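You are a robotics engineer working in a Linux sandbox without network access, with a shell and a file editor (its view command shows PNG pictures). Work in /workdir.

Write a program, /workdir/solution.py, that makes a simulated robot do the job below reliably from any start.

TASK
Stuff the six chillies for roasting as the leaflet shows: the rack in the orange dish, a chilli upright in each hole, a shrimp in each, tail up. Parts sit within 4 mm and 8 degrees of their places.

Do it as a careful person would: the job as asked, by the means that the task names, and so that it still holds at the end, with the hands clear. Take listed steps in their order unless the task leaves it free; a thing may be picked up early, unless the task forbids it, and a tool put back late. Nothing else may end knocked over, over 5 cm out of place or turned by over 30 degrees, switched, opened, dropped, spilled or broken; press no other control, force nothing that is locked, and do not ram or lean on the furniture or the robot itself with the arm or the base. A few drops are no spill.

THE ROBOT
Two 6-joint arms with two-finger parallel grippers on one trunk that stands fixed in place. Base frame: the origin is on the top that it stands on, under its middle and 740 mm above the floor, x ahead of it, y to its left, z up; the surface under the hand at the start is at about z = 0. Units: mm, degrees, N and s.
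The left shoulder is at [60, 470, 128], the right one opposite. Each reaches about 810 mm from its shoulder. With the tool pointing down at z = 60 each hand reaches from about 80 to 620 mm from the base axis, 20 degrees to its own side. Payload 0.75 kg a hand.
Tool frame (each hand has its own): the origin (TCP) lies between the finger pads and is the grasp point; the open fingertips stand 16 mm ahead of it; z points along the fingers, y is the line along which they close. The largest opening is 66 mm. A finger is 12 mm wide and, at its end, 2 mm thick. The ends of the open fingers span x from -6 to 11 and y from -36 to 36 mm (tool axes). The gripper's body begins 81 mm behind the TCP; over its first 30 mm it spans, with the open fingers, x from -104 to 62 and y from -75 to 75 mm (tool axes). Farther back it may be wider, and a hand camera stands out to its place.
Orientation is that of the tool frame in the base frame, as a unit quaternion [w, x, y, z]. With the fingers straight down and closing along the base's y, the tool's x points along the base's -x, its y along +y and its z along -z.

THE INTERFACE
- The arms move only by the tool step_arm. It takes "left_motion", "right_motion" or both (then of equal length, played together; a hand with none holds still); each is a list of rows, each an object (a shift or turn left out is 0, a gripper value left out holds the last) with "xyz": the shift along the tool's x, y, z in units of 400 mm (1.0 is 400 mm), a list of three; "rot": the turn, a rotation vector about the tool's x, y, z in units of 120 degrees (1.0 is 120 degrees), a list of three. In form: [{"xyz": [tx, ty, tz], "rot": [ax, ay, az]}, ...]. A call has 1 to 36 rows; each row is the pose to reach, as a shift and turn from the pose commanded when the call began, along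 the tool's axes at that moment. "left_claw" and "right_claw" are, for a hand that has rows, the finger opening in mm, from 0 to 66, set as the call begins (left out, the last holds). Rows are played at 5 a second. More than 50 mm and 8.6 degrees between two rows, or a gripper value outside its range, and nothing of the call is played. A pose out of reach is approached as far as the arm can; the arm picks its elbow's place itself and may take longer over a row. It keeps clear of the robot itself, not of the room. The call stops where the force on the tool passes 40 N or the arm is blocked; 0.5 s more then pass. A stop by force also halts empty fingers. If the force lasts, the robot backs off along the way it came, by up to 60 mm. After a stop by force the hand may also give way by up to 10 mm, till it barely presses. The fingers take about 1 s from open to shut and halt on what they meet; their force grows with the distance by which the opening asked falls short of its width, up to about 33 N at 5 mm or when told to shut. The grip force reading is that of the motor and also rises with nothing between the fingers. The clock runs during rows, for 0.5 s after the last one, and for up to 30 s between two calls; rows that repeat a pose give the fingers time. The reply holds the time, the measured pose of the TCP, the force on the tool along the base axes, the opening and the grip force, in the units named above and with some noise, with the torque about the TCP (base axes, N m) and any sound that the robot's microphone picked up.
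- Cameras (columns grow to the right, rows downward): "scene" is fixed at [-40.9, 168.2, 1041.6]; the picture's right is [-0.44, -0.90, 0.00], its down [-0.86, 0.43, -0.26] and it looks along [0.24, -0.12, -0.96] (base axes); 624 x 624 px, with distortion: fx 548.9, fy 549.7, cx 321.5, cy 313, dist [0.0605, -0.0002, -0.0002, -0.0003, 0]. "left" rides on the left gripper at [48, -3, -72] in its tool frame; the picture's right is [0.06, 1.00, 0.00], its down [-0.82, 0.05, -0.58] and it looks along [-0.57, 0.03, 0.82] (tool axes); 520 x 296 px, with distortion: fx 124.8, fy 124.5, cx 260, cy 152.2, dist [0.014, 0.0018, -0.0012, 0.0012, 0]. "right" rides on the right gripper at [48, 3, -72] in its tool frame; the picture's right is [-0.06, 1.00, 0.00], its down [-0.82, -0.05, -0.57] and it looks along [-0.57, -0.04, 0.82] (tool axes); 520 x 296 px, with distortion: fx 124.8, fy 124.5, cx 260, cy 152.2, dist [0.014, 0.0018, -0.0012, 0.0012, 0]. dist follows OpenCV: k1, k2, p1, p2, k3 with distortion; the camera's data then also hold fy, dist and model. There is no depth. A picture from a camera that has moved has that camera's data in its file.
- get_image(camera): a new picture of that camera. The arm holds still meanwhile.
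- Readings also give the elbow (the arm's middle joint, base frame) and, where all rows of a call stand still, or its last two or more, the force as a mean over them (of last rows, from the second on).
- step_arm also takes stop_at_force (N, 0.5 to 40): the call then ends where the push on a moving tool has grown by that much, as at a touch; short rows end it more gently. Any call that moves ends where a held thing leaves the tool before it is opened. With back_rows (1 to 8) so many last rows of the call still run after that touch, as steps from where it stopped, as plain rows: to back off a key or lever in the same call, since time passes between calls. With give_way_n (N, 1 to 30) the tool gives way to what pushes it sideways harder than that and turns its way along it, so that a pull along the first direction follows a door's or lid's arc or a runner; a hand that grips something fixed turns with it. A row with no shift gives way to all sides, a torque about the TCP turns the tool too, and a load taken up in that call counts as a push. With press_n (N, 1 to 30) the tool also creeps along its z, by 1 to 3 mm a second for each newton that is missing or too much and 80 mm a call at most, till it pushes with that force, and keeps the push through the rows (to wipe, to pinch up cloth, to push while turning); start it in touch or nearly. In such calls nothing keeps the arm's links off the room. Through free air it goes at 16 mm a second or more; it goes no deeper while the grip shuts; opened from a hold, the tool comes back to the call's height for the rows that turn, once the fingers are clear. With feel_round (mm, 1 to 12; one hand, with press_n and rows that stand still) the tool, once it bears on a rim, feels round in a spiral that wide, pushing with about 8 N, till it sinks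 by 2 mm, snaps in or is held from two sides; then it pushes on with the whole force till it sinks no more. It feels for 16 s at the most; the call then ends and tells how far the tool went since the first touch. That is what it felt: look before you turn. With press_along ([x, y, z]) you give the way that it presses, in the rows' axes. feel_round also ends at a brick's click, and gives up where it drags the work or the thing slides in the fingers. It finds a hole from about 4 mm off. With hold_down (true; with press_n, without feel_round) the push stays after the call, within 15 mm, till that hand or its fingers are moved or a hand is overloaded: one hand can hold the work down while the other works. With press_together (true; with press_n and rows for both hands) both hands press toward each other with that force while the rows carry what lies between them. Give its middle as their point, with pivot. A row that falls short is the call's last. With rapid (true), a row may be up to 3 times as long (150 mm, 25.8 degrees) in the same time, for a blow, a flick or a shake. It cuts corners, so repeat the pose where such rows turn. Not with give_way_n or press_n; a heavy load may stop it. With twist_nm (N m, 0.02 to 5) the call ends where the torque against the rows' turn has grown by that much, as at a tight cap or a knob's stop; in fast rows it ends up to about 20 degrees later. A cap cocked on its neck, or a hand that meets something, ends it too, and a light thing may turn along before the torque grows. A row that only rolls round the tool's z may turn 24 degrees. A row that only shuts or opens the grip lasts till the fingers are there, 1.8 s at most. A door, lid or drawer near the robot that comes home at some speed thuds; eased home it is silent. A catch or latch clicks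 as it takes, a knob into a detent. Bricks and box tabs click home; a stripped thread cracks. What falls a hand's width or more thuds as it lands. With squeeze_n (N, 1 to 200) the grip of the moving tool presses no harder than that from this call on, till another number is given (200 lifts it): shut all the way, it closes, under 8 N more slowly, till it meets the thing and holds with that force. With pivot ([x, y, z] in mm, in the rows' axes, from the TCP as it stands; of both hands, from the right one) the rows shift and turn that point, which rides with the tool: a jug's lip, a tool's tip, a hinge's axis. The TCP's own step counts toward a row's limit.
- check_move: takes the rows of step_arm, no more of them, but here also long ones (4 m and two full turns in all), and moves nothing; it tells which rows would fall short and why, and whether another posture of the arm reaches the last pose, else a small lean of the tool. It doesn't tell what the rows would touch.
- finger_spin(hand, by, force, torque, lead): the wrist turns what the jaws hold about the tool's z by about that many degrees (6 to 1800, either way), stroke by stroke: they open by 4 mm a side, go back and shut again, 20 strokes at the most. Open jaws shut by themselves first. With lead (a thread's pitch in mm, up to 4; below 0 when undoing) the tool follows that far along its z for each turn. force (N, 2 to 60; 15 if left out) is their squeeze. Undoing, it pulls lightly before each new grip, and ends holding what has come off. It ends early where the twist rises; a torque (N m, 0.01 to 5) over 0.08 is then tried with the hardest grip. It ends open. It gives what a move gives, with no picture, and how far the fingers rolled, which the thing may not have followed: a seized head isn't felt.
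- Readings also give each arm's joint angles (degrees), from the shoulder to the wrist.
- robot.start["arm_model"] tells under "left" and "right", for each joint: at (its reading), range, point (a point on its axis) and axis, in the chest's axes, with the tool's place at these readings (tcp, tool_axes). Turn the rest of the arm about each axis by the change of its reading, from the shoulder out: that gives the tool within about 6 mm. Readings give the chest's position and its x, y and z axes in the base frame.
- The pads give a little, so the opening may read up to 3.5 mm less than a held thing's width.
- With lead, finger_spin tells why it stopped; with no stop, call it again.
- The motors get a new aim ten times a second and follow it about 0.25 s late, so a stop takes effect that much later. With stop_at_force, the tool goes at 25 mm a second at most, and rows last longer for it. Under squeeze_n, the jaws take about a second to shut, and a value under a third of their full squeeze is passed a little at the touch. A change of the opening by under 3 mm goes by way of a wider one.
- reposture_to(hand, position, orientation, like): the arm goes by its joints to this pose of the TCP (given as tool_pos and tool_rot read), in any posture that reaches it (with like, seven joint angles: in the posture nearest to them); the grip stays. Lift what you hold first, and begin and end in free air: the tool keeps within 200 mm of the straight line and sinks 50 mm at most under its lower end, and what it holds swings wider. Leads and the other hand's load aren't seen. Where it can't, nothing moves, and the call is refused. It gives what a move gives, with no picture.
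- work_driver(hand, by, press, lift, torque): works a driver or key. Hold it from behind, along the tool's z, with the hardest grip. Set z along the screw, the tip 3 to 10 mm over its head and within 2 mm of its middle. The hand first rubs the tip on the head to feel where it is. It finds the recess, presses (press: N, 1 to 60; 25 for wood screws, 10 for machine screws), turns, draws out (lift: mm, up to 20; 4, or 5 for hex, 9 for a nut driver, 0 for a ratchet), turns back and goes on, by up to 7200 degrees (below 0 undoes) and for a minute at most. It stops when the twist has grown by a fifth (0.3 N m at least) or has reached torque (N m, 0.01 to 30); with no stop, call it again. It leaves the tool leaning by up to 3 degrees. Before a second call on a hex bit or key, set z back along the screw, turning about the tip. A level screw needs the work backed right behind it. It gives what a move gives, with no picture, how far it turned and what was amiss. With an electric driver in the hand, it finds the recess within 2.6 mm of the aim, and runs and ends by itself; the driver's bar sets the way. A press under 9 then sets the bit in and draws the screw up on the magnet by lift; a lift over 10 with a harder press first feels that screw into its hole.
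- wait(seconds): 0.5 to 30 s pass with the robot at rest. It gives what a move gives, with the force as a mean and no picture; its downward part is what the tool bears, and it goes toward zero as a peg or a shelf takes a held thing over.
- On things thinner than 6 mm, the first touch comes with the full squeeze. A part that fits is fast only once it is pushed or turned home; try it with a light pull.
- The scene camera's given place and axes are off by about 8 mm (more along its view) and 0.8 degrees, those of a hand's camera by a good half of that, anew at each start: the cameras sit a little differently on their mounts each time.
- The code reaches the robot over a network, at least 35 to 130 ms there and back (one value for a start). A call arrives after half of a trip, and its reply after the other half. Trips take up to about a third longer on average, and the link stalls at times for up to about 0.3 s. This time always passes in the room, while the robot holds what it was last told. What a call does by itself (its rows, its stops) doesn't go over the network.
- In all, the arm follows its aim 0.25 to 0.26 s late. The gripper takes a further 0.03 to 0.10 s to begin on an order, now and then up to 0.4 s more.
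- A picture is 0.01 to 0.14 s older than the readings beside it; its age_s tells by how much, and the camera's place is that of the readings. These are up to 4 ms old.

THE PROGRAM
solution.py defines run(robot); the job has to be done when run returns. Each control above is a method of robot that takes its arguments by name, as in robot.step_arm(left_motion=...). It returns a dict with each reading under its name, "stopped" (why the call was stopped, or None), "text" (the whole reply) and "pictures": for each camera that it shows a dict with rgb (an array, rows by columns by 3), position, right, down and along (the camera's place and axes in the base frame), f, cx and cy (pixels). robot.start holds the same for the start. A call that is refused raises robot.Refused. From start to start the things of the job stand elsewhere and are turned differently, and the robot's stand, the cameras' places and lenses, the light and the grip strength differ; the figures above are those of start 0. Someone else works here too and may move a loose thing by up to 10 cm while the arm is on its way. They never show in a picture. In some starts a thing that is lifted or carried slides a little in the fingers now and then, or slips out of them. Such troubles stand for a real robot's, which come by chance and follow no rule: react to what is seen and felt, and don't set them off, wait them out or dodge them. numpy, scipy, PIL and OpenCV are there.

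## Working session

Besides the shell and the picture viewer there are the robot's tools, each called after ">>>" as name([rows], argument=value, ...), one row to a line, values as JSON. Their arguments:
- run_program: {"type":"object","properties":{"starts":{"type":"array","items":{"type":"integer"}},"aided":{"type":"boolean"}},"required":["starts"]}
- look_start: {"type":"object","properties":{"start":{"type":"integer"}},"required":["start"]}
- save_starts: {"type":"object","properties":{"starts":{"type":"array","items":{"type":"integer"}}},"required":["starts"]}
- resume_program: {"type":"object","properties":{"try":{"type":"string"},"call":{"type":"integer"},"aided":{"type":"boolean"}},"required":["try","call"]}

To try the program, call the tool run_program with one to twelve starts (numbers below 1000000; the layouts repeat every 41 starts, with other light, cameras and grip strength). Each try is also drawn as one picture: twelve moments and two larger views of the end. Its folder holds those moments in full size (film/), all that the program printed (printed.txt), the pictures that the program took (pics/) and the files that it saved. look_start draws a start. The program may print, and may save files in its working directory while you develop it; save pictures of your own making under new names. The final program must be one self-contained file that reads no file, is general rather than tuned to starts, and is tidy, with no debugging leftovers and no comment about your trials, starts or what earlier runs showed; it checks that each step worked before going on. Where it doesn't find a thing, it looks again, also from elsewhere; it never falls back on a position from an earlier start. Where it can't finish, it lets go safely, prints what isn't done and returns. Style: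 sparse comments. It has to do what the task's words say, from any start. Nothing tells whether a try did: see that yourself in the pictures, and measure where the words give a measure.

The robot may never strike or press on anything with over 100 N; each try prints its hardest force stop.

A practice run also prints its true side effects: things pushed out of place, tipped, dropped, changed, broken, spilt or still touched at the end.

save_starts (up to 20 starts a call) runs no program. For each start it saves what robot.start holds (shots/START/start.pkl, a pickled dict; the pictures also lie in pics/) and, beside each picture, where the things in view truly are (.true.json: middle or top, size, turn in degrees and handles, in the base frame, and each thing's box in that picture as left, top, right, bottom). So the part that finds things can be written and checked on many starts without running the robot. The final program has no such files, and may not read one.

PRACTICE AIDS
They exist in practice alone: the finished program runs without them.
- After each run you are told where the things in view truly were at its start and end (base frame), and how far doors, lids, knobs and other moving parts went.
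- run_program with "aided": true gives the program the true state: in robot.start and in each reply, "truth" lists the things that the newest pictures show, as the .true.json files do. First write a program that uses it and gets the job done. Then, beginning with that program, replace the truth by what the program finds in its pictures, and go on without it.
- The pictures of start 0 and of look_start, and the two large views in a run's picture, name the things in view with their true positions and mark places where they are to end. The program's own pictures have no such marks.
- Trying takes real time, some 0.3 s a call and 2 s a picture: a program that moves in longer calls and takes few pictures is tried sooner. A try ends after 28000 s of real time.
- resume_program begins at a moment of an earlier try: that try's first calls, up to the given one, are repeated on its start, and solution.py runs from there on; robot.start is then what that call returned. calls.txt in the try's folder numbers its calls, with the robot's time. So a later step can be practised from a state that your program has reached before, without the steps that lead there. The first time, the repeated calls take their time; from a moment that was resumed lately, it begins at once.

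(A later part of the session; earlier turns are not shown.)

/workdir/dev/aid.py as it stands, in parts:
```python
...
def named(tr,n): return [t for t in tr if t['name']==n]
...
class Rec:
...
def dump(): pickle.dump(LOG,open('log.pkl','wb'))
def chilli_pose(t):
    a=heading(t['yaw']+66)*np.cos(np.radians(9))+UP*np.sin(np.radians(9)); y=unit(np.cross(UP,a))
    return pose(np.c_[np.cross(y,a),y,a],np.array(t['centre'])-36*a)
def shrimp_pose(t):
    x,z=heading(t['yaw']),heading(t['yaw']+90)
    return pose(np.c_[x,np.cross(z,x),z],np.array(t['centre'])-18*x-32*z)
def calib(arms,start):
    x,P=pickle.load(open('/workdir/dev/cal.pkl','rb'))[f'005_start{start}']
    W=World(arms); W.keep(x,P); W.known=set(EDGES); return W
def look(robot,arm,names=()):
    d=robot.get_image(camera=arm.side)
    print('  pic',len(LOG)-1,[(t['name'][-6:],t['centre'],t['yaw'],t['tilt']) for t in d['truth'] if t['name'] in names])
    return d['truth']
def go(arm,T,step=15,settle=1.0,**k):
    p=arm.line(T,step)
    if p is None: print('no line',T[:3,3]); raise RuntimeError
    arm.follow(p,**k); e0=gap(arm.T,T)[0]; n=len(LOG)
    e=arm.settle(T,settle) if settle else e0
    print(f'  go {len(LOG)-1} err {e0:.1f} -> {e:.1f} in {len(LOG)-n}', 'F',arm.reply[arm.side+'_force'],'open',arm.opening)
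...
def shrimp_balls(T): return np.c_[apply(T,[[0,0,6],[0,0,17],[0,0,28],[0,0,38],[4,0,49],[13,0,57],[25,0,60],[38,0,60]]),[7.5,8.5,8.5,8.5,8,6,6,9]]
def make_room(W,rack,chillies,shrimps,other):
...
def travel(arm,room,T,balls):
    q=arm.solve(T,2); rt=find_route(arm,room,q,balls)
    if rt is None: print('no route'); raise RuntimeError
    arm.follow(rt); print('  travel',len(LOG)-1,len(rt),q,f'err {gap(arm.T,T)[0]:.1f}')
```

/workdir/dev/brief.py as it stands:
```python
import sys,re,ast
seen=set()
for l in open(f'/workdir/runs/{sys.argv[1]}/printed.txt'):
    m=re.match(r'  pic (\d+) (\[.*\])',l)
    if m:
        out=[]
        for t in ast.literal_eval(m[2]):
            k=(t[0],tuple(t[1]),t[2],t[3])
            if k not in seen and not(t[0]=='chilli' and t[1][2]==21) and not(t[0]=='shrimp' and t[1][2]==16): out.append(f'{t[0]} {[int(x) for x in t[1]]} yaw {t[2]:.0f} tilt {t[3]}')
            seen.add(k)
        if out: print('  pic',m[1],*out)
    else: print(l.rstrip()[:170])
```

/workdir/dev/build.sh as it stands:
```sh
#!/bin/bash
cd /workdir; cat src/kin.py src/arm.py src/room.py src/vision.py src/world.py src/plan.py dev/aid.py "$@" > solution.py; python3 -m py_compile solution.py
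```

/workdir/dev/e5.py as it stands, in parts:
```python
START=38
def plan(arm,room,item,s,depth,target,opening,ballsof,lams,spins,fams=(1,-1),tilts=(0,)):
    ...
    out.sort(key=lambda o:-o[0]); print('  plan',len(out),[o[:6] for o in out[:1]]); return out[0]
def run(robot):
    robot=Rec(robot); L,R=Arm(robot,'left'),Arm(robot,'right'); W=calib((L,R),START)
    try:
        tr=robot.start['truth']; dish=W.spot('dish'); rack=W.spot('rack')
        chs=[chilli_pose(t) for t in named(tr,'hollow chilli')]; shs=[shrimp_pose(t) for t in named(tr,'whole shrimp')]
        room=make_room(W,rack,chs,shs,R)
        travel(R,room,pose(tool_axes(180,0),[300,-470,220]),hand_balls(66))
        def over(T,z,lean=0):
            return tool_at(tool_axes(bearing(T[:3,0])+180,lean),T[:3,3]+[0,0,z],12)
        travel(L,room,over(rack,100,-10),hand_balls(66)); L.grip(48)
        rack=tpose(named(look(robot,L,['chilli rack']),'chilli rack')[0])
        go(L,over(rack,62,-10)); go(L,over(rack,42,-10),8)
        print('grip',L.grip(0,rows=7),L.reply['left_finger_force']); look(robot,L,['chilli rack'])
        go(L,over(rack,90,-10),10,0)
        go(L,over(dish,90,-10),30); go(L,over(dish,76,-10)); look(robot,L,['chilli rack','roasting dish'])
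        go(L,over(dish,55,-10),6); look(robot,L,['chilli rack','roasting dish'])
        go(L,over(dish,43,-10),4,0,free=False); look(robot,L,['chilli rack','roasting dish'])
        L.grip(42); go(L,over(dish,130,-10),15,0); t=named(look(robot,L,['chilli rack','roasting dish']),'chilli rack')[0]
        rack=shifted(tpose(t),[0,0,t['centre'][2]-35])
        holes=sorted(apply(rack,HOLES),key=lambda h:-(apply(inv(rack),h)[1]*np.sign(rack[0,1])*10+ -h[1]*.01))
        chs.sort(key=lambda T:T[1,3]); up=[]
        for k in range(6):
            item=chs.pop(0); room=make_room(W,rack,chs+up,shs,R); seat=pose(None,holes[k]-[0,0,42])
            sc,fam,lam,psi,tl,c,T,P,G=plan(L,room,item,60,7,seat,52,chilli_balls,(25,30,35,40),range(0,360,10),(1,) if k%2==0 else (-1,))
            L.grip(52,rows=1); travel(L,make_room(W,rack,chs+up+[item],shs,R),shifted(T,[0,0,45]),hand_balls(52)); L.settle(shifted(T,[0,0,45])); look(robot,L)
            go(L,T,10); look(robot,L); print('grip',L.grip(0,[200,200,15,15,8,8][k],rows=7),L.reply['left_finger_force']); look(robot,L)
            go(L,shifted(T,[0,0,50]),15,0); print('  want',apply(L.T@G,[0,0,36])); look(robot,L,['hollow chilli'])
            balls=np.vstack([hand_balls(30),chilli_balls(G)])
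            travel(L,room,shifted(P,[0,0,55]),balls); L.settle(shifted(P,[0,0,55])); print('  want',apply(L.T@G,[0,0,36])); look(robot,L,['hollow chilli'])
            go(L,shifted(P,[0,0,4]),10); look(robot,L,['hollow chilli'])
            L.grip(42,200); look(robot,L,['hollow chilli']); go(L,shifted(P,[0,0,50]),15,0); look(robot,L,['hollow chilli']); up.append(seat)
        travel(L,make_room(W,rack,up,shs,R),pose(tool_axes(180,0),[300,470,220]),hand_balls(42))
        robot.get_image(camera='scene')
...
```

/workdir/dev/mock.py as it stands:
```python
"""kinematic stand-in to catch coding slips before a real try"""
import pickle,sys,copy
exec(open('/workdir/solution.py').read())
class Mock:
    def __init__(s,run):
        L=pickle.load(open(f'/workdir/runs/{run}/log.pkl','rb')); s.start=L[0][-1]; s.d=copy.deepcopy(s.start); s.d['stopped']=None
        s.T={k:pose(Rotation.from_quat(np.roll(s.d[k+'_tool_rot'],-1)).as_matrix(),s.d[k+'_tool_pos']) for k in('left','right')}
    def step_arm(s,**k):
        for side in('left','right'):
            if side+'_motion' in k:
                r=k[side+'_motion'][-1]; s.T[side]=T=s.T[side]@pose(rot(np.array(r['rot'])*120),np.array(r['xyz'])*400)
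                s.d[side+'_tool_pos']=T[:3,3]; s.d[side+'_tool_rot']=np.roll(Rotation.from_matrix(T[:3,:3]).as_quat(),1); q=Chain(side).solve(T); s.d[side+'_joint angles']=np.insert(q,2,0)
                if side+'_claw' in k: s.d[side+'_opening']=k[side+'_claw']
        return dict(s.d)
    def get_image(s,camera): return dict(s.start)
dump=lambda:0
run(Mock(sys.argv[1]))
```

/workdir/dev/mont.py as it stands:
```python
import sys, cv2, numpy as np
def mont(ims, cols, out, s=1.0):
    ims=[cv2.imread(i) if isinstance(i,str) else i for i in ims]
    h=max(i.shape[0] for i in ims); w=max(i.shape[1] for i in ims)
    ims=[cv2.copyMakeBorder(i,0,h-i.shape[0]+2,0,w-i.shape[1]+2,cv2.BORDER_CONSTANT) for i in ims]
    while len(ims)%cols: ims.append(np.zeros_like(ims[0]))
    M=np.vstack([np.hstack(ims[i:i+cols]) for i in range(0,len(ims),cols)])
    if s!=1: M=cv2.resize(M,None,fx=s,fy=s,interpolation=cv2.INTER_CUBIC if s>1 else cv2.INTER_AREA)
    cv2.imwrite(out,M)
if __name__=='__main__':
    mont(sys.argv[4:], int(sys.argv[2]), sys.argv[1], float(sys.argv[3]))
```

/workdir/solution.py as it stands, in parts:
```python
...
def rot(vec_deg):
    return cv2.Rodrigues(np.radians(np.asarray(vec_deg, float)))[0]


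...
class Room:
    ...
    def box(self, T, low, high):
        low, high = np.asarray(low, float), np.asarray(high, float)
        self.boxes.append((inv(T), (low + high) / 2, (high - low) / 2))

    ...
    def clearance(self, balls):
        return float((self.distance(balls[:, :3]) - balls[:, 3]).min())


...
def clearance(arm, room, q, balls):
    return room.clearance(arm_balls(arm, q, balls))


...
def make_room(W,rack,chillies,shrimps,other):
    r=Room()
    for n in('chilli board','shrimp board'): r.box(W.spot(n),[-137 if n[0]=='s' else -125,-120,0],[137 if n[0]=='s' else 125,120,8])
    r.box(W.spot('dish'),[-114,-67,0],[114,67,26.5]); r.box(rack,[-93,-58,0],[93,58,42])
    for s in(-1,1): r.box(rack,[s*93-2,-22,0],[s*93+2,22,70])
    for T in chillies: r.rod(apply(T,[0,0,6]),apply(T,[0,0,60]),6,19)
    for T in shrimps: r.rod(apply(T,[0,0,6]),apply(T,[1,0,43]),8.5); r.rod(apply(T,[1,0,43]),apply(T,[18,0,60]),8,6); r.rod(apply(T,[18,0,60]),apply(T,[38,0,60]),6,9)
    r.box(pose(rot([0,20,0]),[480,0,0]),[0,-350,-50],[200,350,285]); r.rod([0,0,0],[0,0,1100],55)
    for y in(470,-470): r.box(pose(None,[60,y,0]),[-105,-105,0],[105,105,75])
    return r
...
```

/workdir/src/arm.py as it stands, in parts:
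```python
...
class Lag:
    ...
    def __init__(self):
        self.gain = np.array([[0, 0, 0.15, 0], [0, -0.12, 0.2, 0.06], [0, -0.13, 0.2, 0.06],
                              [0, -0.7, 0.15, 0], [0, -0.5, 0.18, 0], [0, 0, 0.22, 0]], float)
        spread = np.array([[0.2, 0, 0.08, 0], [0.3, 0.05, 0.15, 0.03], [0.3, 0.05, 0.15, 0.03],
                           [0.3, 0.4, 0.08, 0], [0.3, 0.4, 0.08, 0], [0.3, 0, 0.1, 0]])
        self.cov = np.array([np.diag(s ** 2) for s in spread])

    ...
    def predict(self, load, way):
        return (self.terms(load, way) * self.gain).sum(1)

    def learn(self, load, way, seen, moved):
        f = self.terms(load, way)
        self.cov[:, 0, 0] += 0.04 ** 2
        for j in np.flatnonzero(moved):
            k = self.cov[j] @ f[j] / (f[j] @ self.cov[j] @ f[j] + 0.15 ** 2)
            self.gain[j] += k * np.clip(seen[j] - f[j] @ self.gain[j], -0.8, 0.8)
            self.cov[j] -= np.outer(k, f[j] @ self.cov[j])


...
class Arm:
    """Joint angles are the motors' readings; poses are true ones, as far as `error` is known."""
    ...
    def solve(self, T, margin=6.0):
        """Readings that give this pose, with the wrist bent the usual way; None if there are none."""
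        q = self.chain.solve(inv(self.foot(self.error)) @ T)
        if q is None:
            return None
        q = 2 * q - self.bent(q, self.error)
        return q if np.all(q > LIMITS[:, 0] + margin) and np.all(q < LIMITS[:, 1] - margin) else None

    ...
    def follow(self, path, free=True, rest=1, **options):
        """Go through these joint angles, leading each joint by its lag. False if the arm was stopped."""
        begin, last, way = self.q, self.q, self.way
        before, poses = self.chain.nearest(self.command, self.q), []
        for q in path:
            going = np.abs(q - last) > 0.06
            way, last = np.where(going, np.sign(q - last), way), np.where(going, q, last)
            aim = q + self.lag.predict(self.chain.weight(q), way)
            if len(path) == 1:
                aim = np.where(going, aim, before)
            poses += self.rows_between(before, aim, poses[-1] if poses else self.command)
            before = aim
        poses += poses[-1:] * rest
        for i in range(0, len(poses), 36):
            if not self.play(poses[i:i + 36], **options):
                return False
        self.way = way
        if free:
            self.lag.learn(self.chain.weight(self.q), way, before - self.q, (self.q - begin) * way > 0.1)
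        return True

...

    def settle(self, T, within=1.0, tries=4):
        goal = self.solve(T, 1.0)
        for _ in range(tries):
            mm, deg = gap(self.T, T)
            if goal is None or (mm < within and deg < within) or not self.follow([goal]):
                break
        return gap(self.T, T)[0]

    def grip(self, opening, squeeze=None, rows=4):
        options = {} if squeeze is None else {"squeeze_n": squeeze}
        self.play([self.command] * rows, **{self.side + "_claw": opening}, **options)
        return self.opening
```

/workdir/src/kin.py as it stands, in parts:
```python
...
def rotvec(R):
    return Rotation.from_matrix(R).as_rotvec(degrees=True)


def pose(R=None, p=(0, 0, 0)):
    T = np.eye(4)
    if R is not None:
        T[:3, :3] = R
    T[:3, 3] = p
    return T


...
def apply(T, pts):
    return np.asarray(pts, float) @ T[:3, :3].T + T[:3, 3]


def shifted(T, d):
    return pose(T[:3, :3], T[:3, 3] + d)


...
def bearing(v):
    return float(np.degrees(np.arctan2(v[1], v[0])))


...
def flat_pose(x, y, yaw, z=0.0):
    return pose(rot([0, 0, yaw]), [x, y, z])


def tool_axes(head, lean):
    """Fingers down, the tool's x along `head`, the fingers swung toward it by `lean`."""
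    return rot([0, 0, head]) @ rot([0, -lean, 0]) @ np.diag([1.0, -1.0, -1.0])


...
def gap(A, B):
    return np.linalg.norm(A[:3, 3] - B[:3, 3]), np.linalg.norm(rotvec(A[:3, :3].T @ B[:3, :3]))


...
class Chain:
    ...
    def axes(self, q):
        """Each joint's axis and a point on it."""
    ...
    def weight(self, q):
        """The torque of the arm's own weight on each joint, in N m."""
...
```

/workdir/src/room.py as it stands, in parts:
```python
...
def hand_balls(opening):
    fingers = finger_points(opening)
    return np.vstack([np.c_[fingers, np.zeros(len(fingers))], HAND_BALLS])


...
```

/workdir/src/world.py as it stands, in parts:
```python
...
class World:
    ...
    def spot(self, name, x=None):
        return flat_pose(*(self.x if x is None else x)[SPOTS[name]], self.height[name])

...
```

View /workdir/v/a.png

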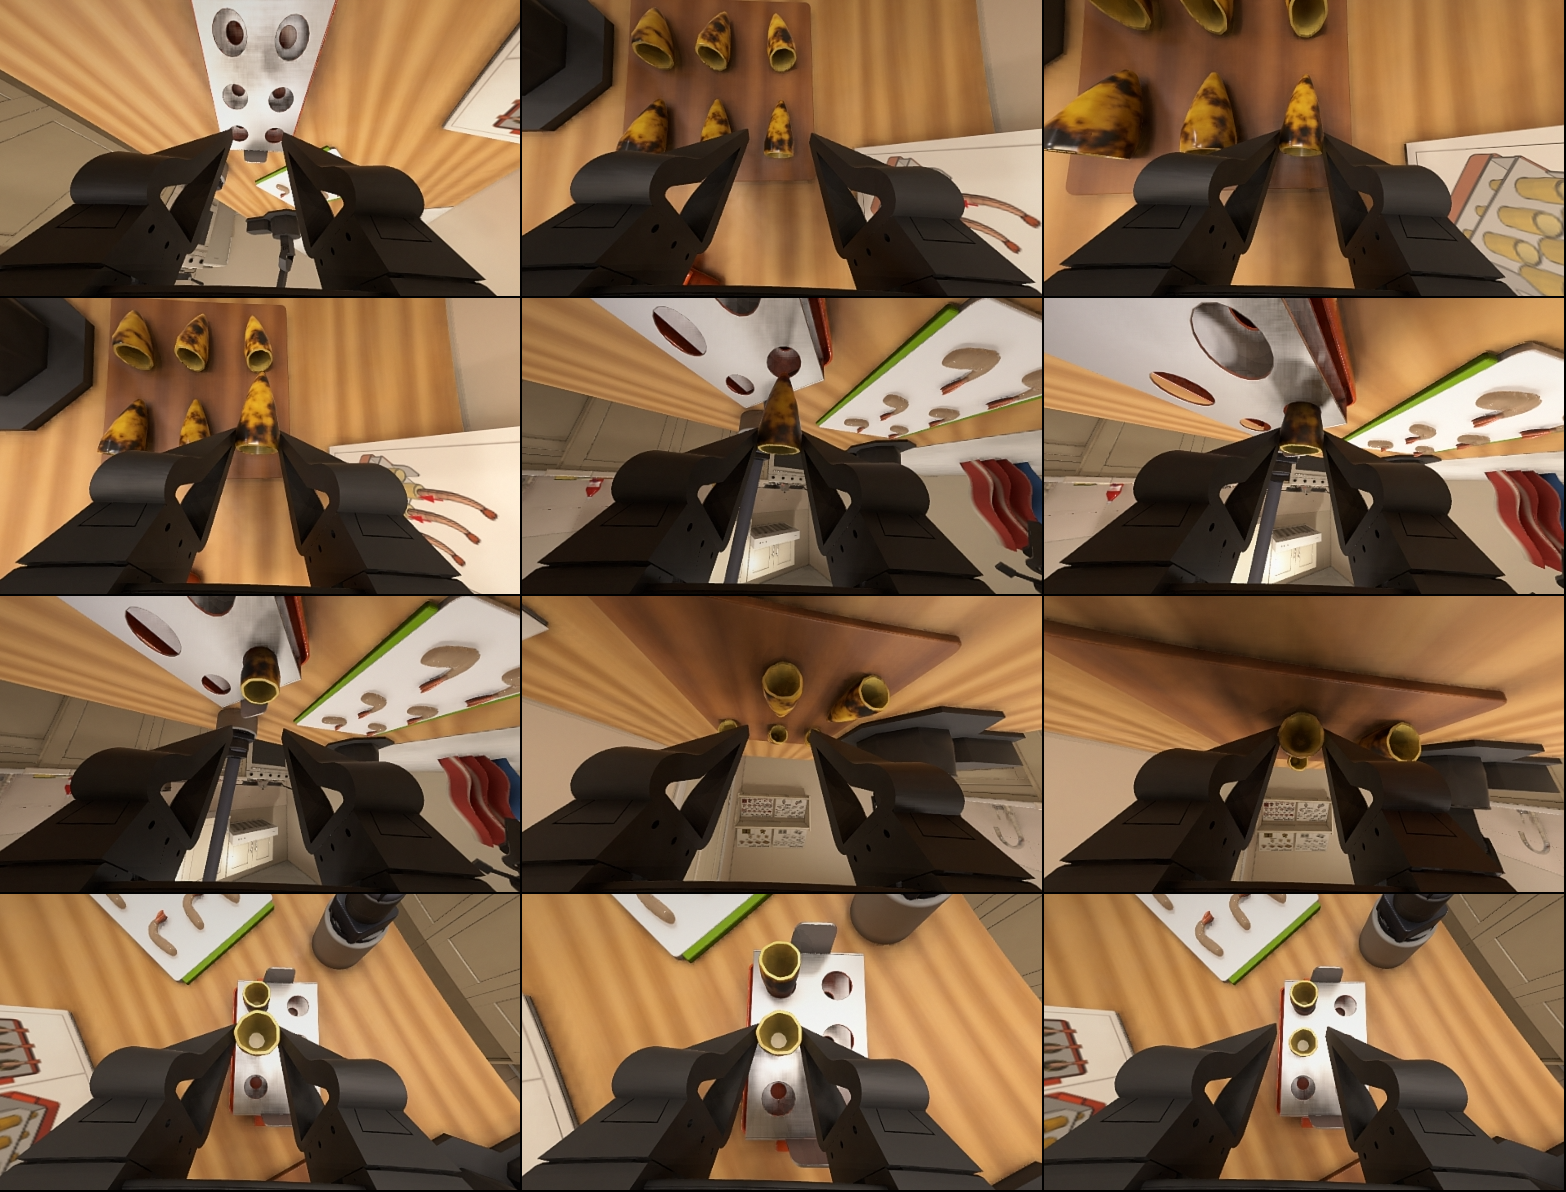

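```bash
cd /workdir; python3 - <<'EOF'
s=open('src/arm.py').read()
a=s.index('    def settle'); b=s.index('    def grip')
s=s[:a]+'''    def settle(self, T, within=1.5, tries=3, free=True):
        """Close in on a pose. Small misses are made up by the outer joints, which stick least."""
        for _ in range(tries):
            now = self.T
            mm, deg = gap(now, T)
            if mm < within and deg < 1.5:
                break
            ways, points = self.chain.axes(self.q)
            J = np.vstack([np.radians(np.cross(ways, now[:3, 3] - points)).T, ways.T])
            miss = np.r_[T[:3, 3] - now[:3, 3], rotvec(T[:3, :3] @ now[:3, :3].T)]
            J = J * ([1, 1, 1, 1, 1, 1] if mm > 4 or deg > 1.5 else [0, 0, 1, 1, 1, 1])
            if not self.follow([self.q + np.linalg.solve(J.T @ J + 0.05 * np.eye(6), J.T @ miss)], free):
                break
        return gap(self.T, T)[0]

'''+s[b:]
s=s.replace('''            if len(path) == 1:
                aim = np.where(going, aim, before)
''','''            if len(path) == 1 and np.abs(q - begin).max() < 2:
                onward = np.where(way == self.way, before + 1.2 * (q - begin), aim)
                aim = np.where(going, onward, before)
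''')
s=s.replace('''            self.lag.learn(self.chain.weight(self.q), way, before - self.q, (self.q - begin) * way > 0.1)''','''            self.lag.learn(self.chain.weight(self.q), way, before - self.q, (self.q - begin) * way > 0.1)''')
s=s.replace('''        for j in np.flatnonzero(moved):''','''        stuck = (seen - self.predict(load, way)) * way > 0
        for j in np.flatnonzero(moved | stuck):''')
s=s.replace("[0, -0.12, 0.2, 0.06], [0, -0.13, 0.2, 0.06]","[0, -0.13, 0.25, 0.08], [0, -0.13, 0.22, 0.07]")
open('src/arm.py','w').write(s)
s=open('dev/aid.py').read().replace("settle=1.0","settle=1.5")
open('dev/aid.py','w').write(s)
s=open('dev/e5.py').read()
a=s.index('def run')
s=s[:a]+'''def run(robot):
    robot=Rec(robot); L,R=Arm(robot,'left'),Arm(robot,'right'); W=calib((L,R),START)
    try:
        tr=pickle.load(open('/workdir/runs/008_start38/log.pkl','rb'))[0][2]['truth']; dish=W.spot('dish'); rack=flat_pose(200,119,-118,4)
        chs=[chilli_pose(t) for t in named(tr,'hollow chilli') if t['centre'][1]>400 or t['centre'][0]<250]; shs=[shrimp_pose(t) for t in named(tr,'whole shrimp')]
        up=[pose(None,[200,54,4]),pose(None,[227,105,4])]
        travel(L,make_room(W,rack,up+chs,shs,R),pose(tool_axes(180,0),[250,400,220]),hand_balls(42))
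        shs.sort(key=lambda T:-T[1,3])
        for k in range(2):
            item=shs.pop(0); room=make_room(W,rack,chs+up,shs,L); seat=pose(None,up[k][:3,3]+[0,0,50])
            out=bearing(rack[:3,1])
            sc,fam,lam,psi,tl,c,T,P,G=plan(R,room,item,35,4,seat,36,shrimp_balls,(30,35,40,45),range(0,360,10),(1,) if k%2==0 else (-1,),(0,))
            print('outward',out)
            R.grip(36,rows=1); travel(R,make_room(W,rack,chs+up,shs+[item],L),shifted(T,[0,0,40]),hand_balls(36)); R.settle(shifted(T,[0,0,40])); look(robot,R)
            go(R,T,10); look(robot,R); print('grip',R.grip(0,[200,12][k],rows=7),R.reply['right_finger_force']); look(robot,R)
            go(R,shifted(T,[0,0,50]),15,0); print('  want',apply(R.T@G,[18,0,32])); look(robot,R,['whole shrimp'])
            balls=np.vstack([hand_balls(16),shrimp_balls(G)])
            travel(R,room,shifted(P,[0,0,40]),balls); R.settle(shifted(P,[0,0,40])); print('  want',apply(R.T@G,[18,0,32])); look(robot,R,['whole shrimp'])
            go(R,P,10); look(robot,R,['whole shrimp'])
            R.grip(30,200); look(robot,R,['whole shrimp']); go(R,shifted(P,[0,0,50]),15,0); look(robot,R,['whole shrimp'])
            robot.wait(seconds=3); look(robot,R,['whole shrimp'])
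        robot.get_image(camera='scene')
    finally:
        dump()
'''
open('dev/e6.py','w').write(s)
EOF
dev/build.sh dev/e6.py; sed -i 's/    def get_image(s,camera)/    def wait(s,**k): return dict(s.d)\n    def get_image(s,camera)/' dev/mock.py;  python3 dev/mock.py 005_start38 | grep -v pic | cut -c1-200; tail -3 runs/008_start38/calls.txt
```

```text
  travel 1 1 [ 19.7 -29.2 118.9   0.2  91.5  19.1] err 2.2
  plan 48 [(np.float64(31.1565304852097), 1, 40, 320, 0, array([ 1.4, 13.9, 21.8,  3.4]))]
outward -28.00000000000001
  travel 3 1 [ 39.   15.3 114.   43.7  55.4  69.9] err 6.3
  go 8 err 0.7 -> 0.7 in 0 F [0.0, 0.5, 0.5] open 36
grip 0 0.2
  go 12 err 3.9 -> 3.9 in 0 F [0.0, 0.5, 0.5] open 0
  want [ 275.9 -135.    69.7]
  travel 14 2 [ 86.4  16.9 100.  -62.7  32.8  75. ] err 11.1
  want [213.5  41.8 124.7]
  go 19 err 4.3 -> 1.1 in 1 F [0.0, 0.5, 0.5] open 0
  go 23 err 8.7 -> 8.7 in 0 F [0.0, 0.5, 0.5] open 30
  plan 54 [(np.float64(31.20683900702008), -1, 30, 320, 0, array([ 1.5, 26.1, 16.9,  3.7]))]
outward -28.00000000000001
  travel 28 1 [ 52.2  -1.1 130.7  32.   37.7 -77.8] err 4.8
  go 34 err 4.0 -> 0.6 in 2 F [0.0, 0.5, 0.5] open 36
grip 0 0.2
  go 38 err 0.8 -> 0.8 in 0 F [0.0, 0.5, 0.5] open 0
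  want [ 205.1 -158.8   65.9]
  travel 40 1 [ 85.5  25.4  94.1 -86.8  30.3 -83.4] err 6.3
  want [241.2  93.6 125.6]
  go 45 err 3.5 -> 1.2 in 1 F [0.0, 0.5, 0.5] open 0
  go 49 err 5.8 -> 5.8 in 0 F [0.0, 0.5, 0.5] open 30
92 116.2 s get_image
93 117.7 s step_arm
94 117.8 s get_image
```

>>> resume_program(try="runs/008_start38", call=93, aided=true)

```text
start 38: the program ran to its end; ended at 192 s after 57 calls; force stops 0; side effects: none; picture: runs/009_start38/film.png
truly, at the start (base frame, mm): roasting dish middle [202.0, 121.0, 13.0], turned -118.0 degrees; chilli rack middle [393.0, 110.0, 35.0], turned -91.0 degrees; hollow chilli middle [233.0, 482.0, 21.0], turned -149.0 degrees; whole shrimp middle [134.0, -180.0, 16.0], turned -154.0 degrees; hollow chilli middle [231.0, 366.0, 21.0], turned -163.0 degrees; whole shrimp middle [170.0, -291.0, 16.0], turned -168.0 degrees; hollow chilli middle [307.0, 481.0, 21.0], turned -166.0 degrees; whole shrimp middle [205.0, -158.0, 16.0], turned -171.0 degrees; hollow chilli middle [305.0, 365.0, 21.0], turned -152.0 degrees; whole shrimp middle [240.0, -268.0, 16.0], turned -157.0 degrees; hollow chilli middle [381.0, 479.0, 21.0], turned -150.0 degrees; whole shrimp middle [275.0, -135.0, 16.0], turned -155.0 degrees; hollow chilli middle [379.0, 363.0, 21.0], turned -161.0 degrees; whole shrimp middle [311.0, -245.0, 16.0], turned -166.0 degrees; chilli board middle [306.0, 423.0, 4.0], turned -91.0 degrees; shrimp board middle [223.0, -213.0, 4.0], turned -72.0 degrees
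truly, at the end (base frame, mm): roasting dish middle [202.0, 121.0, 13.0], turned -118.0 degrees; chilli rack middle [200.0, 119.0, 39.0], turned -118.0 degrees; hollow chilli middle [233.0, 482.0, 21.0], turned -149.0 degrees; whole shrimp middle [141.0, -174.0, 16.0], turned -154.0 degrees; hollow chilli middle [231.0, 366.0, 21.0], turned -163.0 degrees; whole shrimp middle [176.0, -284.0, 16.0], turned -168.0 degrees; hollow chilli middle [307.0, 481.0, 21.0], turned -166.0 degrees; whole shrimp middle [246.0, 97.0, 70.0], turned -40.0 degrees; hollow chilli middle [227.0, 106.0, 40.0], turned -139.0 degrees; whole shrimp middle [246.0, -262.0, 16.0], turned -157.0 degrees; hollow chilli middle [381.0, 479.0, 21.0], turned -150.0 degrees; whole shrimp middle [219.0, 45.0, 66.0], turned -39.0 degrees; hollow chilli middle [199.0, 55.0, 40.0], turned -173.0 degrees; whole shrimp middle [317.0, -239.0, 16.0], turned -166.0 degrees; chilli board middle [306.0, 423.0, 4.0], turned -91.0 degrees; shrimp board middle [229.0, -206.0, 4.0], turned -72.0 degrees
 -168.0, 92), ('shrimp', [211.0, -152.0, 16.0], -171.0, 92), ('shrimp', [246.0, -263.0, 16.0], -157.0, 92), ('shrimp', [219.0, 47.0, 71.0], -38.0, 12), ('shrimp', [316.0, -240.0, 16.0], -166.0, 92)]
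  plan 54 [(np.float64(31.20683900702008), -1, 30, 320, 0, array([ 1.5, 26.1, 16.9,  3.7]))]
outward -28.00000000000001
  travel 30 1 [ 52.2  -1.1 130.7  32.   37.7 -77.8] err 1.8
  pic 32 []
  go 35 err 2.0 -> 1.0 in 2 F [1.3, -0.7, 5.0] open 36.1
  pic 36 []
grip 16.4 10.7
  pic 38 []
  go 39 err 0.7 -> 0.7 in 0 F [-0.9, -0.2, -2.3] open 16.3
  want [ 204.3 -158.2   65.9]
  pic 40 [('shrimp', [141.0, -174.0, 16.0], -154.0, 92), ('shrimp', [176.0, -284.0, 16.0], -168.0, 92), ('shrimp', [204.0, -157.0, 66.0], -165.0, 91), ('shrimp', [246.0, -262.0, 16.0], -157.0, 92), ('shrimp', [219.0, 47.0, 71.0], -38.0, 12), ('shrimp', [317.0, -239.0, 16.0], -166.0, 92)]
  travel 41 1 [ 85.5  25.4  94.1 -86.8  30.3 -83.4] err 1.6
  want [241.   92.5 123.5]
  pic 45 [('shrimp', [141.0, -174.0, 16.0], -154.0, 92), ('shrimp', [176.0, -284.0, 16.0], -168.0, 92), ('shrimp', [240.0, 92.0, 122.0], -41.0, 6), ('shrimp', [246.0, -262.0, 16.0], -157.0, 92), ('shrimp', [219.0, 47.0, 71.0], -38.0, 12), ('shrimp', [317.0, -239.0, 16.0], -166.0, 92)]
  go 49 err 12.5 -> 11.4 in 3 F [4.8, -1.7, 24.1] open 16.4
  pic 50 [('shrimp', [141.0, -174.0, 16.0], -154.0, 92), ('shrimp', [176.0, -284.0, 16.0], -168.0, 92), ('shrimp', [246.0, 94.0, 93.0], -41.0, 6), ('shrimp', [246.0, -262.0, 16.0], -157.0, 92), ('shrimp', [221.0, 48.0, 67.0], -39.0, 18), ('shrimp', [317.0, -239.0, 16.0], -166.0, 92)]
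  pic 52 [('shrimp', [141.0, -174.0, 16.0], -154.0, 92), ('shrimp', [176.0, -284.0, 16.0], -168.0, 92), ('shrimp', [246.0, 99.0, 70.0], -41.0, 13), ('shrimp', [246.0, -262.0, 16.0], -157.0, 92), ('shrimp', [220.0, 46.0, 65.0], -40.0, 21), ('shrimp', [317.0, -239.0, 16.0], -166.0, 92)]
  go 53 err 15.7 -> 15.7 in 0 F [0.4, 0.3, -2.3] open 30.1
  pic 54 [('shrimp', [141.0, -174.0, 16.0], -154.0, 92), ('shrimp', [176.0, -284.0, 16.0], -168.0, 92), ('shrimp', [246.0, 97.0, 70.0], -40.0, 12), ('shrimp', [246.0, -262.0, 16.0], -157.0, 92), ('shrimp', [219.0, 45.0, 66.0], -39.0, 19), ('shrimp', [317.0, -239.0, 16.0], -166.0, 92)]
  pic 56 [('shrimp', [141.0, -174.0, 16.0], -154.0, 92), ('shrimp', [176.0, -284.0, 16.0], -168.0, 92), ('shrimp', [246.0, 97.0, 70.0], -40.0, 12), ('shrimp', [246.0, -262.0, 16.0], -157.0, 92), ('shrimp', [219.0, 45.0, 66.0], -39.0, 19), ('shrimp', [317.0, -239.0, 16.0], -166.0, 92)]
```

```bash
cd /workdir; python3 dev/brief.py 009_start38 | head -40; python3 - <<'EOF'
import glob,sys
sys.path.insert(0,'dev')
from mont import mont
f=sorted(glob.glob('runs/009_start38/pics/*right.png')); print(len(f))
f=f[-18:]
mont([f[i] for i in (0,2,3,4,5,6,7,12,13,14,15,16)],3,'v/a.png')
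EOF
```

```text
  travel 1 1 [ 19.7 -29.2 118.9   0.2  91.5  19.1] err 7.5
  plan 48 [(np.float64(31.1565304852097), 1, 40, 320, 0, array([ 1.4, 13.9, 21.8,  3.4]))]
outward -28.00000000000001
  travel 3 1 [ 39.   15.3 114.   43.7  55.4  69.9] err 3.7
  go 11 err 1.9 -> 1.7 in 3 F [1.6, -1.7, 13.5] open 36.0
grip 16.2 23.1
  go 15 err 4.8 -> 4.8 in 0 F [-0.2, 0.9, -1.6] open 16.2
  want [ 275.7 -138.3   62.6]
  pic 16 shrimp [277, -140, 62] yaw -150 tilt 94
  travel 17 2 [ 86.4  16.9 100.  -62.7  32.8  75. ] err 1.8
  want [213.6  43.4 125.1]
  pic 19 shrimp [213, 44, 127] yaw -41 tilt 7
  go 21 err 2.6 -> 1.4 in 1 F [0.6, -2.0, -0.9] open 16.1
  pic 22 shrimp [213, 42, 87] yaw -41 tilt 7
  pic 24 shrimp [219, 46, 71] yaw -38 tilt 10
  go 25 err 1.8 -> 1.8 in 0 F [-0.5, 0.6, -1.5] open 29.9
  pic 26 shrimp [219, 47, 71] yaw -38 tilt 12
  plan 54 [(np.float64(31.20683900702008), -1, 30, 320, 0, array([ 1.5, 26.1, 16.9,  3.7]))]
outward -28.00000000000001
  travel 30 1 [ 52.2  -1.1 130.7  32.   37.7 -77.8] err 1.8
  go 35 err 2.0 -> 1.0 in 2 F [1.3, -0.7, 5.0] open 36.1
grip 16.4 10.7
  go 39 err 0.7 -> 0.7 in 0 F [-0.9, -0.2, -2.3] open 16.3
  want [ 204.3 -158.2   65.9]
  pic 40 shrimp [204, -157, 66] yaw -165 tilt 91
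  travel 41 1 [ 85.5  25.4  94.1 -86.8  30.3 -83.4] err 1.6
  want [241.   92.5 123.5]
  pic 45 shrimp [240, 92, 122] yaw -41 tilt 6
  go 49 err 12.5 -> 11.4 in 3 F [4.8, -1.7, 24.1] open 16.4
  pic 50 shrimp [246, 94, 93] yaw -41 tilt 6 shrimp [221, 48, 67] yaw -39 tilt 18
  pic 52 shrimp [246, 99, 70] yaw -41 tilt 13 shrimp [220, 46, 65] yaw -40 tilt 21
  go 53 err 15.7 -> 15.7 in 0 F [0.4, 0.3, -2.3] open 30.1
  pic 54 shrimp [246, 97, 70] yaw -40 tilt 12 shrimp [219, 45, 66] yaw -39 tilt 19
18
```

View /workdir/v/a.png

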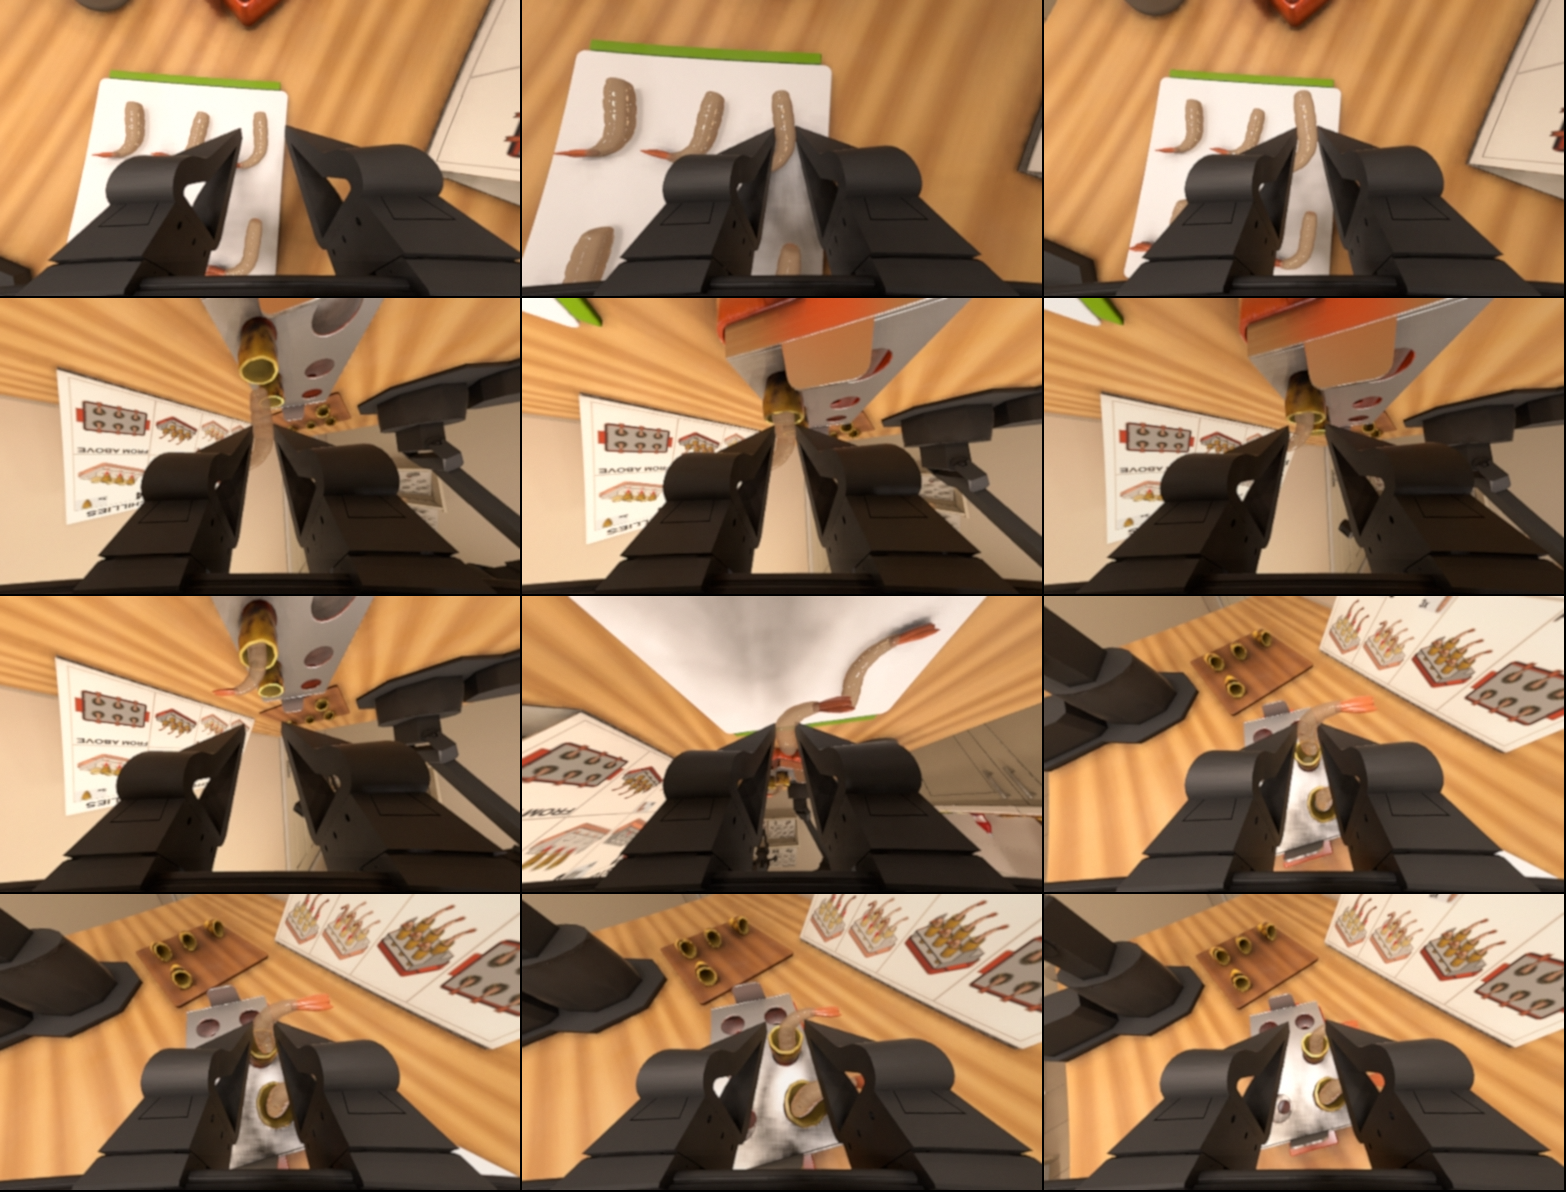

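```bash
cd /workdir; cat dev/e1.py | head -40; ls runs/004_start12/pics/*.png v; python3 - <<'EOF'
import glob,sys
sys.path.insert(0,'dev')
from mont import mont
f=sorted(glob.glob('runs/004_start12/pics/*right.png')+glob.glob('runs/004_start12/pics/*left.png')); print(len(f))
mont(f[:20],4,'v/a.png',0.7)
EOF
```

```text
def run(robot):
    import os
    print(os.getcwd(), os.listdir('.'), os.path.exists('/workdir/src/kin.py'))
    print(robot.start['truth'])
    L, R = A(robot,'left'), A(robot,'right')
    try:
        st = robot.start
        tr = st['truth'] if isinstance(st['truth'], list) else st['truth']
        d = L.claw(66, 2); print(d['text']); print(d.keys())
        d = L.pic(tag='first'); print(d['text']); print(d.keys())
        R.joint(pose(tool_axes(180,0),[300,-330,220]))
        L.joint(pose(tool_axes(180,0),[290,120,200])); L.pic(tag='mid')
        L.pic('scene')
        for w in (50,34,17,0):
            L.claw(w); L.pic(tag=f'claw{w}')
        L.claw(66)
        L.joint(pose(tool_axes(180,0),[400,137,120])); L.pic(tag='rack')
        L.joint(pose(tool_axes(90,10),[426,137,110])); L.pic(tag='rack')
        L.joint(pose(tool_axes(90,0),[200,120,110])); L.pic(tag='dish')
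        L.joint(pose(tool_axes(90,35),[200,100,110])); L.pic(tag='dish')
        L.joint(pose(tool_axes(114,35),[290,400,150])); L.pic(tag='chillies')
        L.joint(pose(tool_axes(114,40),[315,365,70])); L.pic(tag='chilli')
        for dz in (-2,-2,-2,-2,-2,2,2,2,2,2):
            L.line(shifted(L.cmd,[0,0,dz]))
        for dx in (-2,-2,-2,-2,-2,2,2,2,2,2):
            L.line(shifted(L.cmd,[dx,0,0]))
        L.joint(pose(tool_axes(114,40),[290,400,200]))
        R.joint(pose(tool_axes(180,0),[200,-200,130])); R.pic(tag='shrimps')
        R.joint(pose(tool_axes(111,40),[220,-200,130])); R.pic(tag='shrimps')
        R.joint(pose(tool_axes(111,40),[266,-130,60])); R.pic(tag='shrimp')
        R.pic('scene')
    finally:
        dump()
runs/004_start12/pics/000_left.png
runs/004_start12/pics/000_right.png
runs/004_start12/pics/000_scene.png
runs/004_start12/pics/002_left.png
runs/004_start12/pics/005_left.png
runs/004_start12/pics/007_scene.png
runs/004_start12/pics/009_left.png
runs/004_start12/pics/011_left.png
runs/004_start12/pics/014_left.png
runs/004_start12/pics/016_left.png
runs/004_start12/pics/020_left.png
runs/004_start12/pics/022_left.png
runs/004_start12/pics/025_left.png
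runs/004_start12/pics/027_left.png
runs/004_start12/pics/029_left.png
runs/004_start12/pics/032_left.png
runs/004_start12/pics/058_right.png
runs/004_start12/pics/060_right.png
runs/004_start12/pics/063_right.png
runs/004_start12/pics/064_scene.png

v:
005_start0.png
005_start3.png
005_start38.png
005_start9.png
a.png
b.png
ba0.txt
ba38.txt
ba9.txt
c.png
17
```

View /workdir/v/a.png

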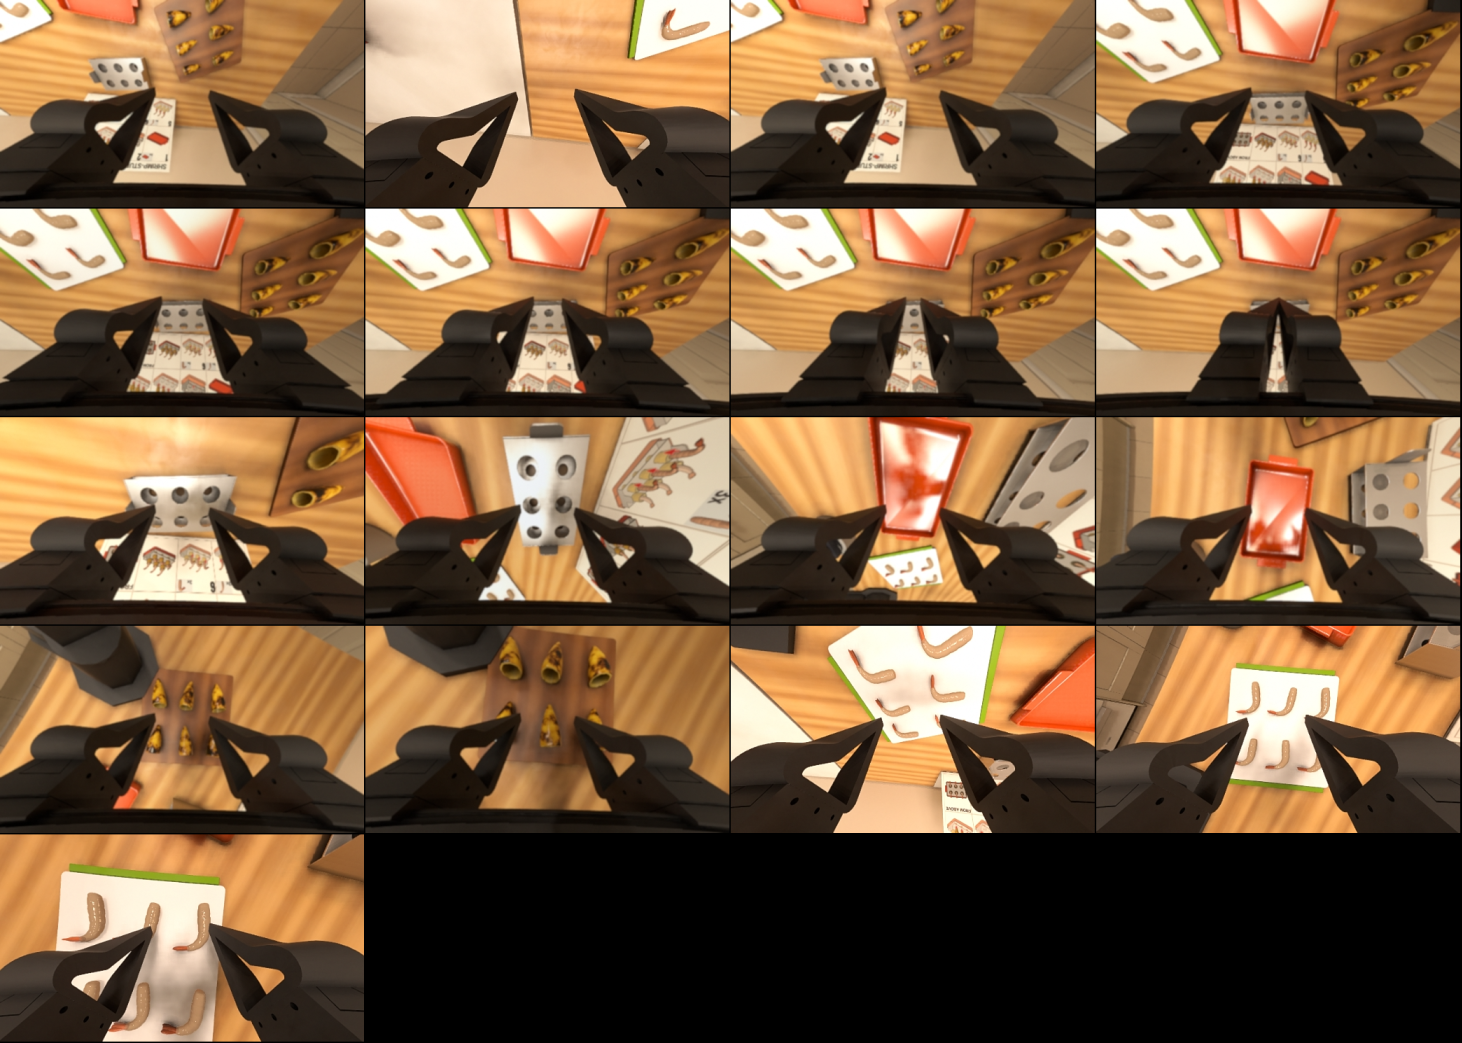

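```bash
cd /workdir; cat > dev/e7.py <<'EOF'
def run(robot):
    robot=Rec(robot); L,R=Arm(robot,'left'),Arm(robot,'right'); W=calib((L,R),38)
    try:
        room=make_room(W,flat_pose(200,119,-118,4),[],[],R); room.box(np.eye(4),[150,300,0],[420,550,45]); L.grip(66)
        face=flat_pose(571,123,-1)@pose(rot([0,20,0]),[-96,0,0])
        for y,h in((157,60),(52,60),(-52,60),(-157,60),(-150,50),(-45,70)):
            for lean in(-65,-55,-45):
                A=tool_axes(180,lean); cam=apply(face,[-108,y,h+5]); T=pose(A,cam-A@[48,0,-72]); q=L.solve(T)
                if q is not None and clearance(L,room,q,hand_balls(66))>2: break
            else: print('skip',y); continue
            travel(L,room,T,hand_balls(66)); look(robot,L)
    finally:
        dump()
EOF
dev/build.sh dev/e7.py; sed -i 's/pose(rot(\[0,20,0\]),\[480,0,0\])/pose(rot([0,20,0]),[475,0,0])/' solution.py; python3 dev/mock.py 005_start38
```

```text
  travel 2 3 [  37.3    8.9  128.  -114.    37.9  136.7] err 7.6
  pic 3 []
  travel 4 2 [ 50.2  19.  111.6 -94.9  45.3 123.8] err 5.5
  pic 5 []
  travel 6 2 [ 58.6  31.5  89.4 -81.2  52.4 111. ] err 3.0
  pic 7 []
  travel 8 2 [ 64.4  49.2  55.9 -69.2  61.7  94.3] err 3.6
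  pic 9 []
  travel 10 1 [ 64.4  48.1  60.1 -70.9  60.7  97.6] err 21.7
  pic 11 []
  travel 12 1 [ 57.8  29.9  90.2 -80.9  51.8 109.9] err 9.9
  pic 13 []
```

>>> resume_program(try="runs/008_start38", call=38, aided=true)

```text
start 38: the program ran to its end; ended at 65 s after 13 calls; force stops 0; side effects: none; picture: runs/010_start38/film.png
truly, at the start (base frame, mm): roasting dish middle [202.0, 121.0, 13.0], turned -118.0 degrees; chilli rack middle [393.0, 110.0, 35.0], turned -91.0 degrees; hollow chilli middle [233.0, 482.0, 21.0], turned -149.0 degrees; whole shrimp middle [134.0, -180.0, 16.0], turned -154.0 degrees; hollow chilli middle [231.0, 366.0, 21.0], turned -163.0 degrees; whole shrimp middle [170.0, -291.0, 16.0], turned -168.0 degrees; hollow chilli middle [307.0, 481.0, 21.0], turned -166.0 degrees; whole shrimp middle [205.0, -158.0, 16.0], turned -171.0 degrees; hollow chilli middle [305.0, 365.0, 21.0], turned -152.0 degrees; whole shrimp middle [240.0, -268.0, 16.0], turned -157.0 degrees; hollow chilli middle [381.0, 479.0, 21.0], turned -150.0 degrees; whole shrimp middle [275.0, -135.0, 16.0], turned -155.0 degrees; hollow chilli middle [379.0, 363.0, 21.0], turned -161.0 degrees; whole shrimp middle [311.0, -245.0, 16.0], turned -166.0 degrees; chilli board middle [306.0, 423.0, 4.0], turned -91.0 degrees; shrimp board middle [223.0, -213.0, 4.0], turned -72.0 degrees
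truly, at the end (base frame, mm): roasting dish middle [202.0, 121.0, 13.0], turned -118.0 degrees; chilli rack middle [201.0, 118.0, 39.0], turned -118.0 degrees; hollow chilli middle [233.0, 482.0, 21.0], turned -149.0 degrees; whole shrimp middle [134.0, -180.0, 16.0], turned -154.0 degrees; hollow chilli middle [231.0, 366.0, 21.0], turned -163.0 degrees; whole shrimp middle [170.0, -291.0, 16.0], turned -168.0 degrees; hollow chilli middle [307.0, 481.0, 21.0], turned -166.0 degrees; whole shrimp middle [205.0, -158.0, 16.0], turned -171.0 degrees; hollow chilli middle [305.0, 365.0, 21.0], turned -152.0 degrees; whole shrimp middle [240.0, -268.0, 16.0], turned -157.0 degrees; hollow chilli middle [381.0, 479.0, 21.0], turned -150.0 degrees; whole shrimp middle [275.0, -135.0, 16.0], turned -155.0 degrees; hollow chilli middle [379.0, 363.0, 21.0], turned -161.0 degrees; whole shrimp middle [311.0, -245.0, 16.0], turned -166.0 degrees; chilli leaflet middle [571.0, 123.0, 133.0], turned -91.0 degrees; shrimp board middle [223.0, -213.0, 4.0], turned -72.0 degrees
  travel 2 1 [  37.3    8.9  128.  -114.    37.9  136.7] err 6.1
  pic 3 []
  travel 4 2 [ 50.2  19.  111.6 -94.9  45.3 123.8] err 6.9
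  pic 5 []
  travel 6 2 [ 58.6  31.5  89.4 -81.2  52.4 111. ] err 2.3
  pic 7 []
  travel 8 2 [ 64.4  49.2  55.9 -69.2  61.7  94.3] err 1.6
  pic 9 []
  travel 10 1 [ 64.4  48.1  60.1 -70.9  60.7  97.6] err 6.8
  pic 11 []
  travel 12 2 [ 57.8  29.9  90.2 -80.9  51.8 109.9] err 2.6
  pic 13 []
```

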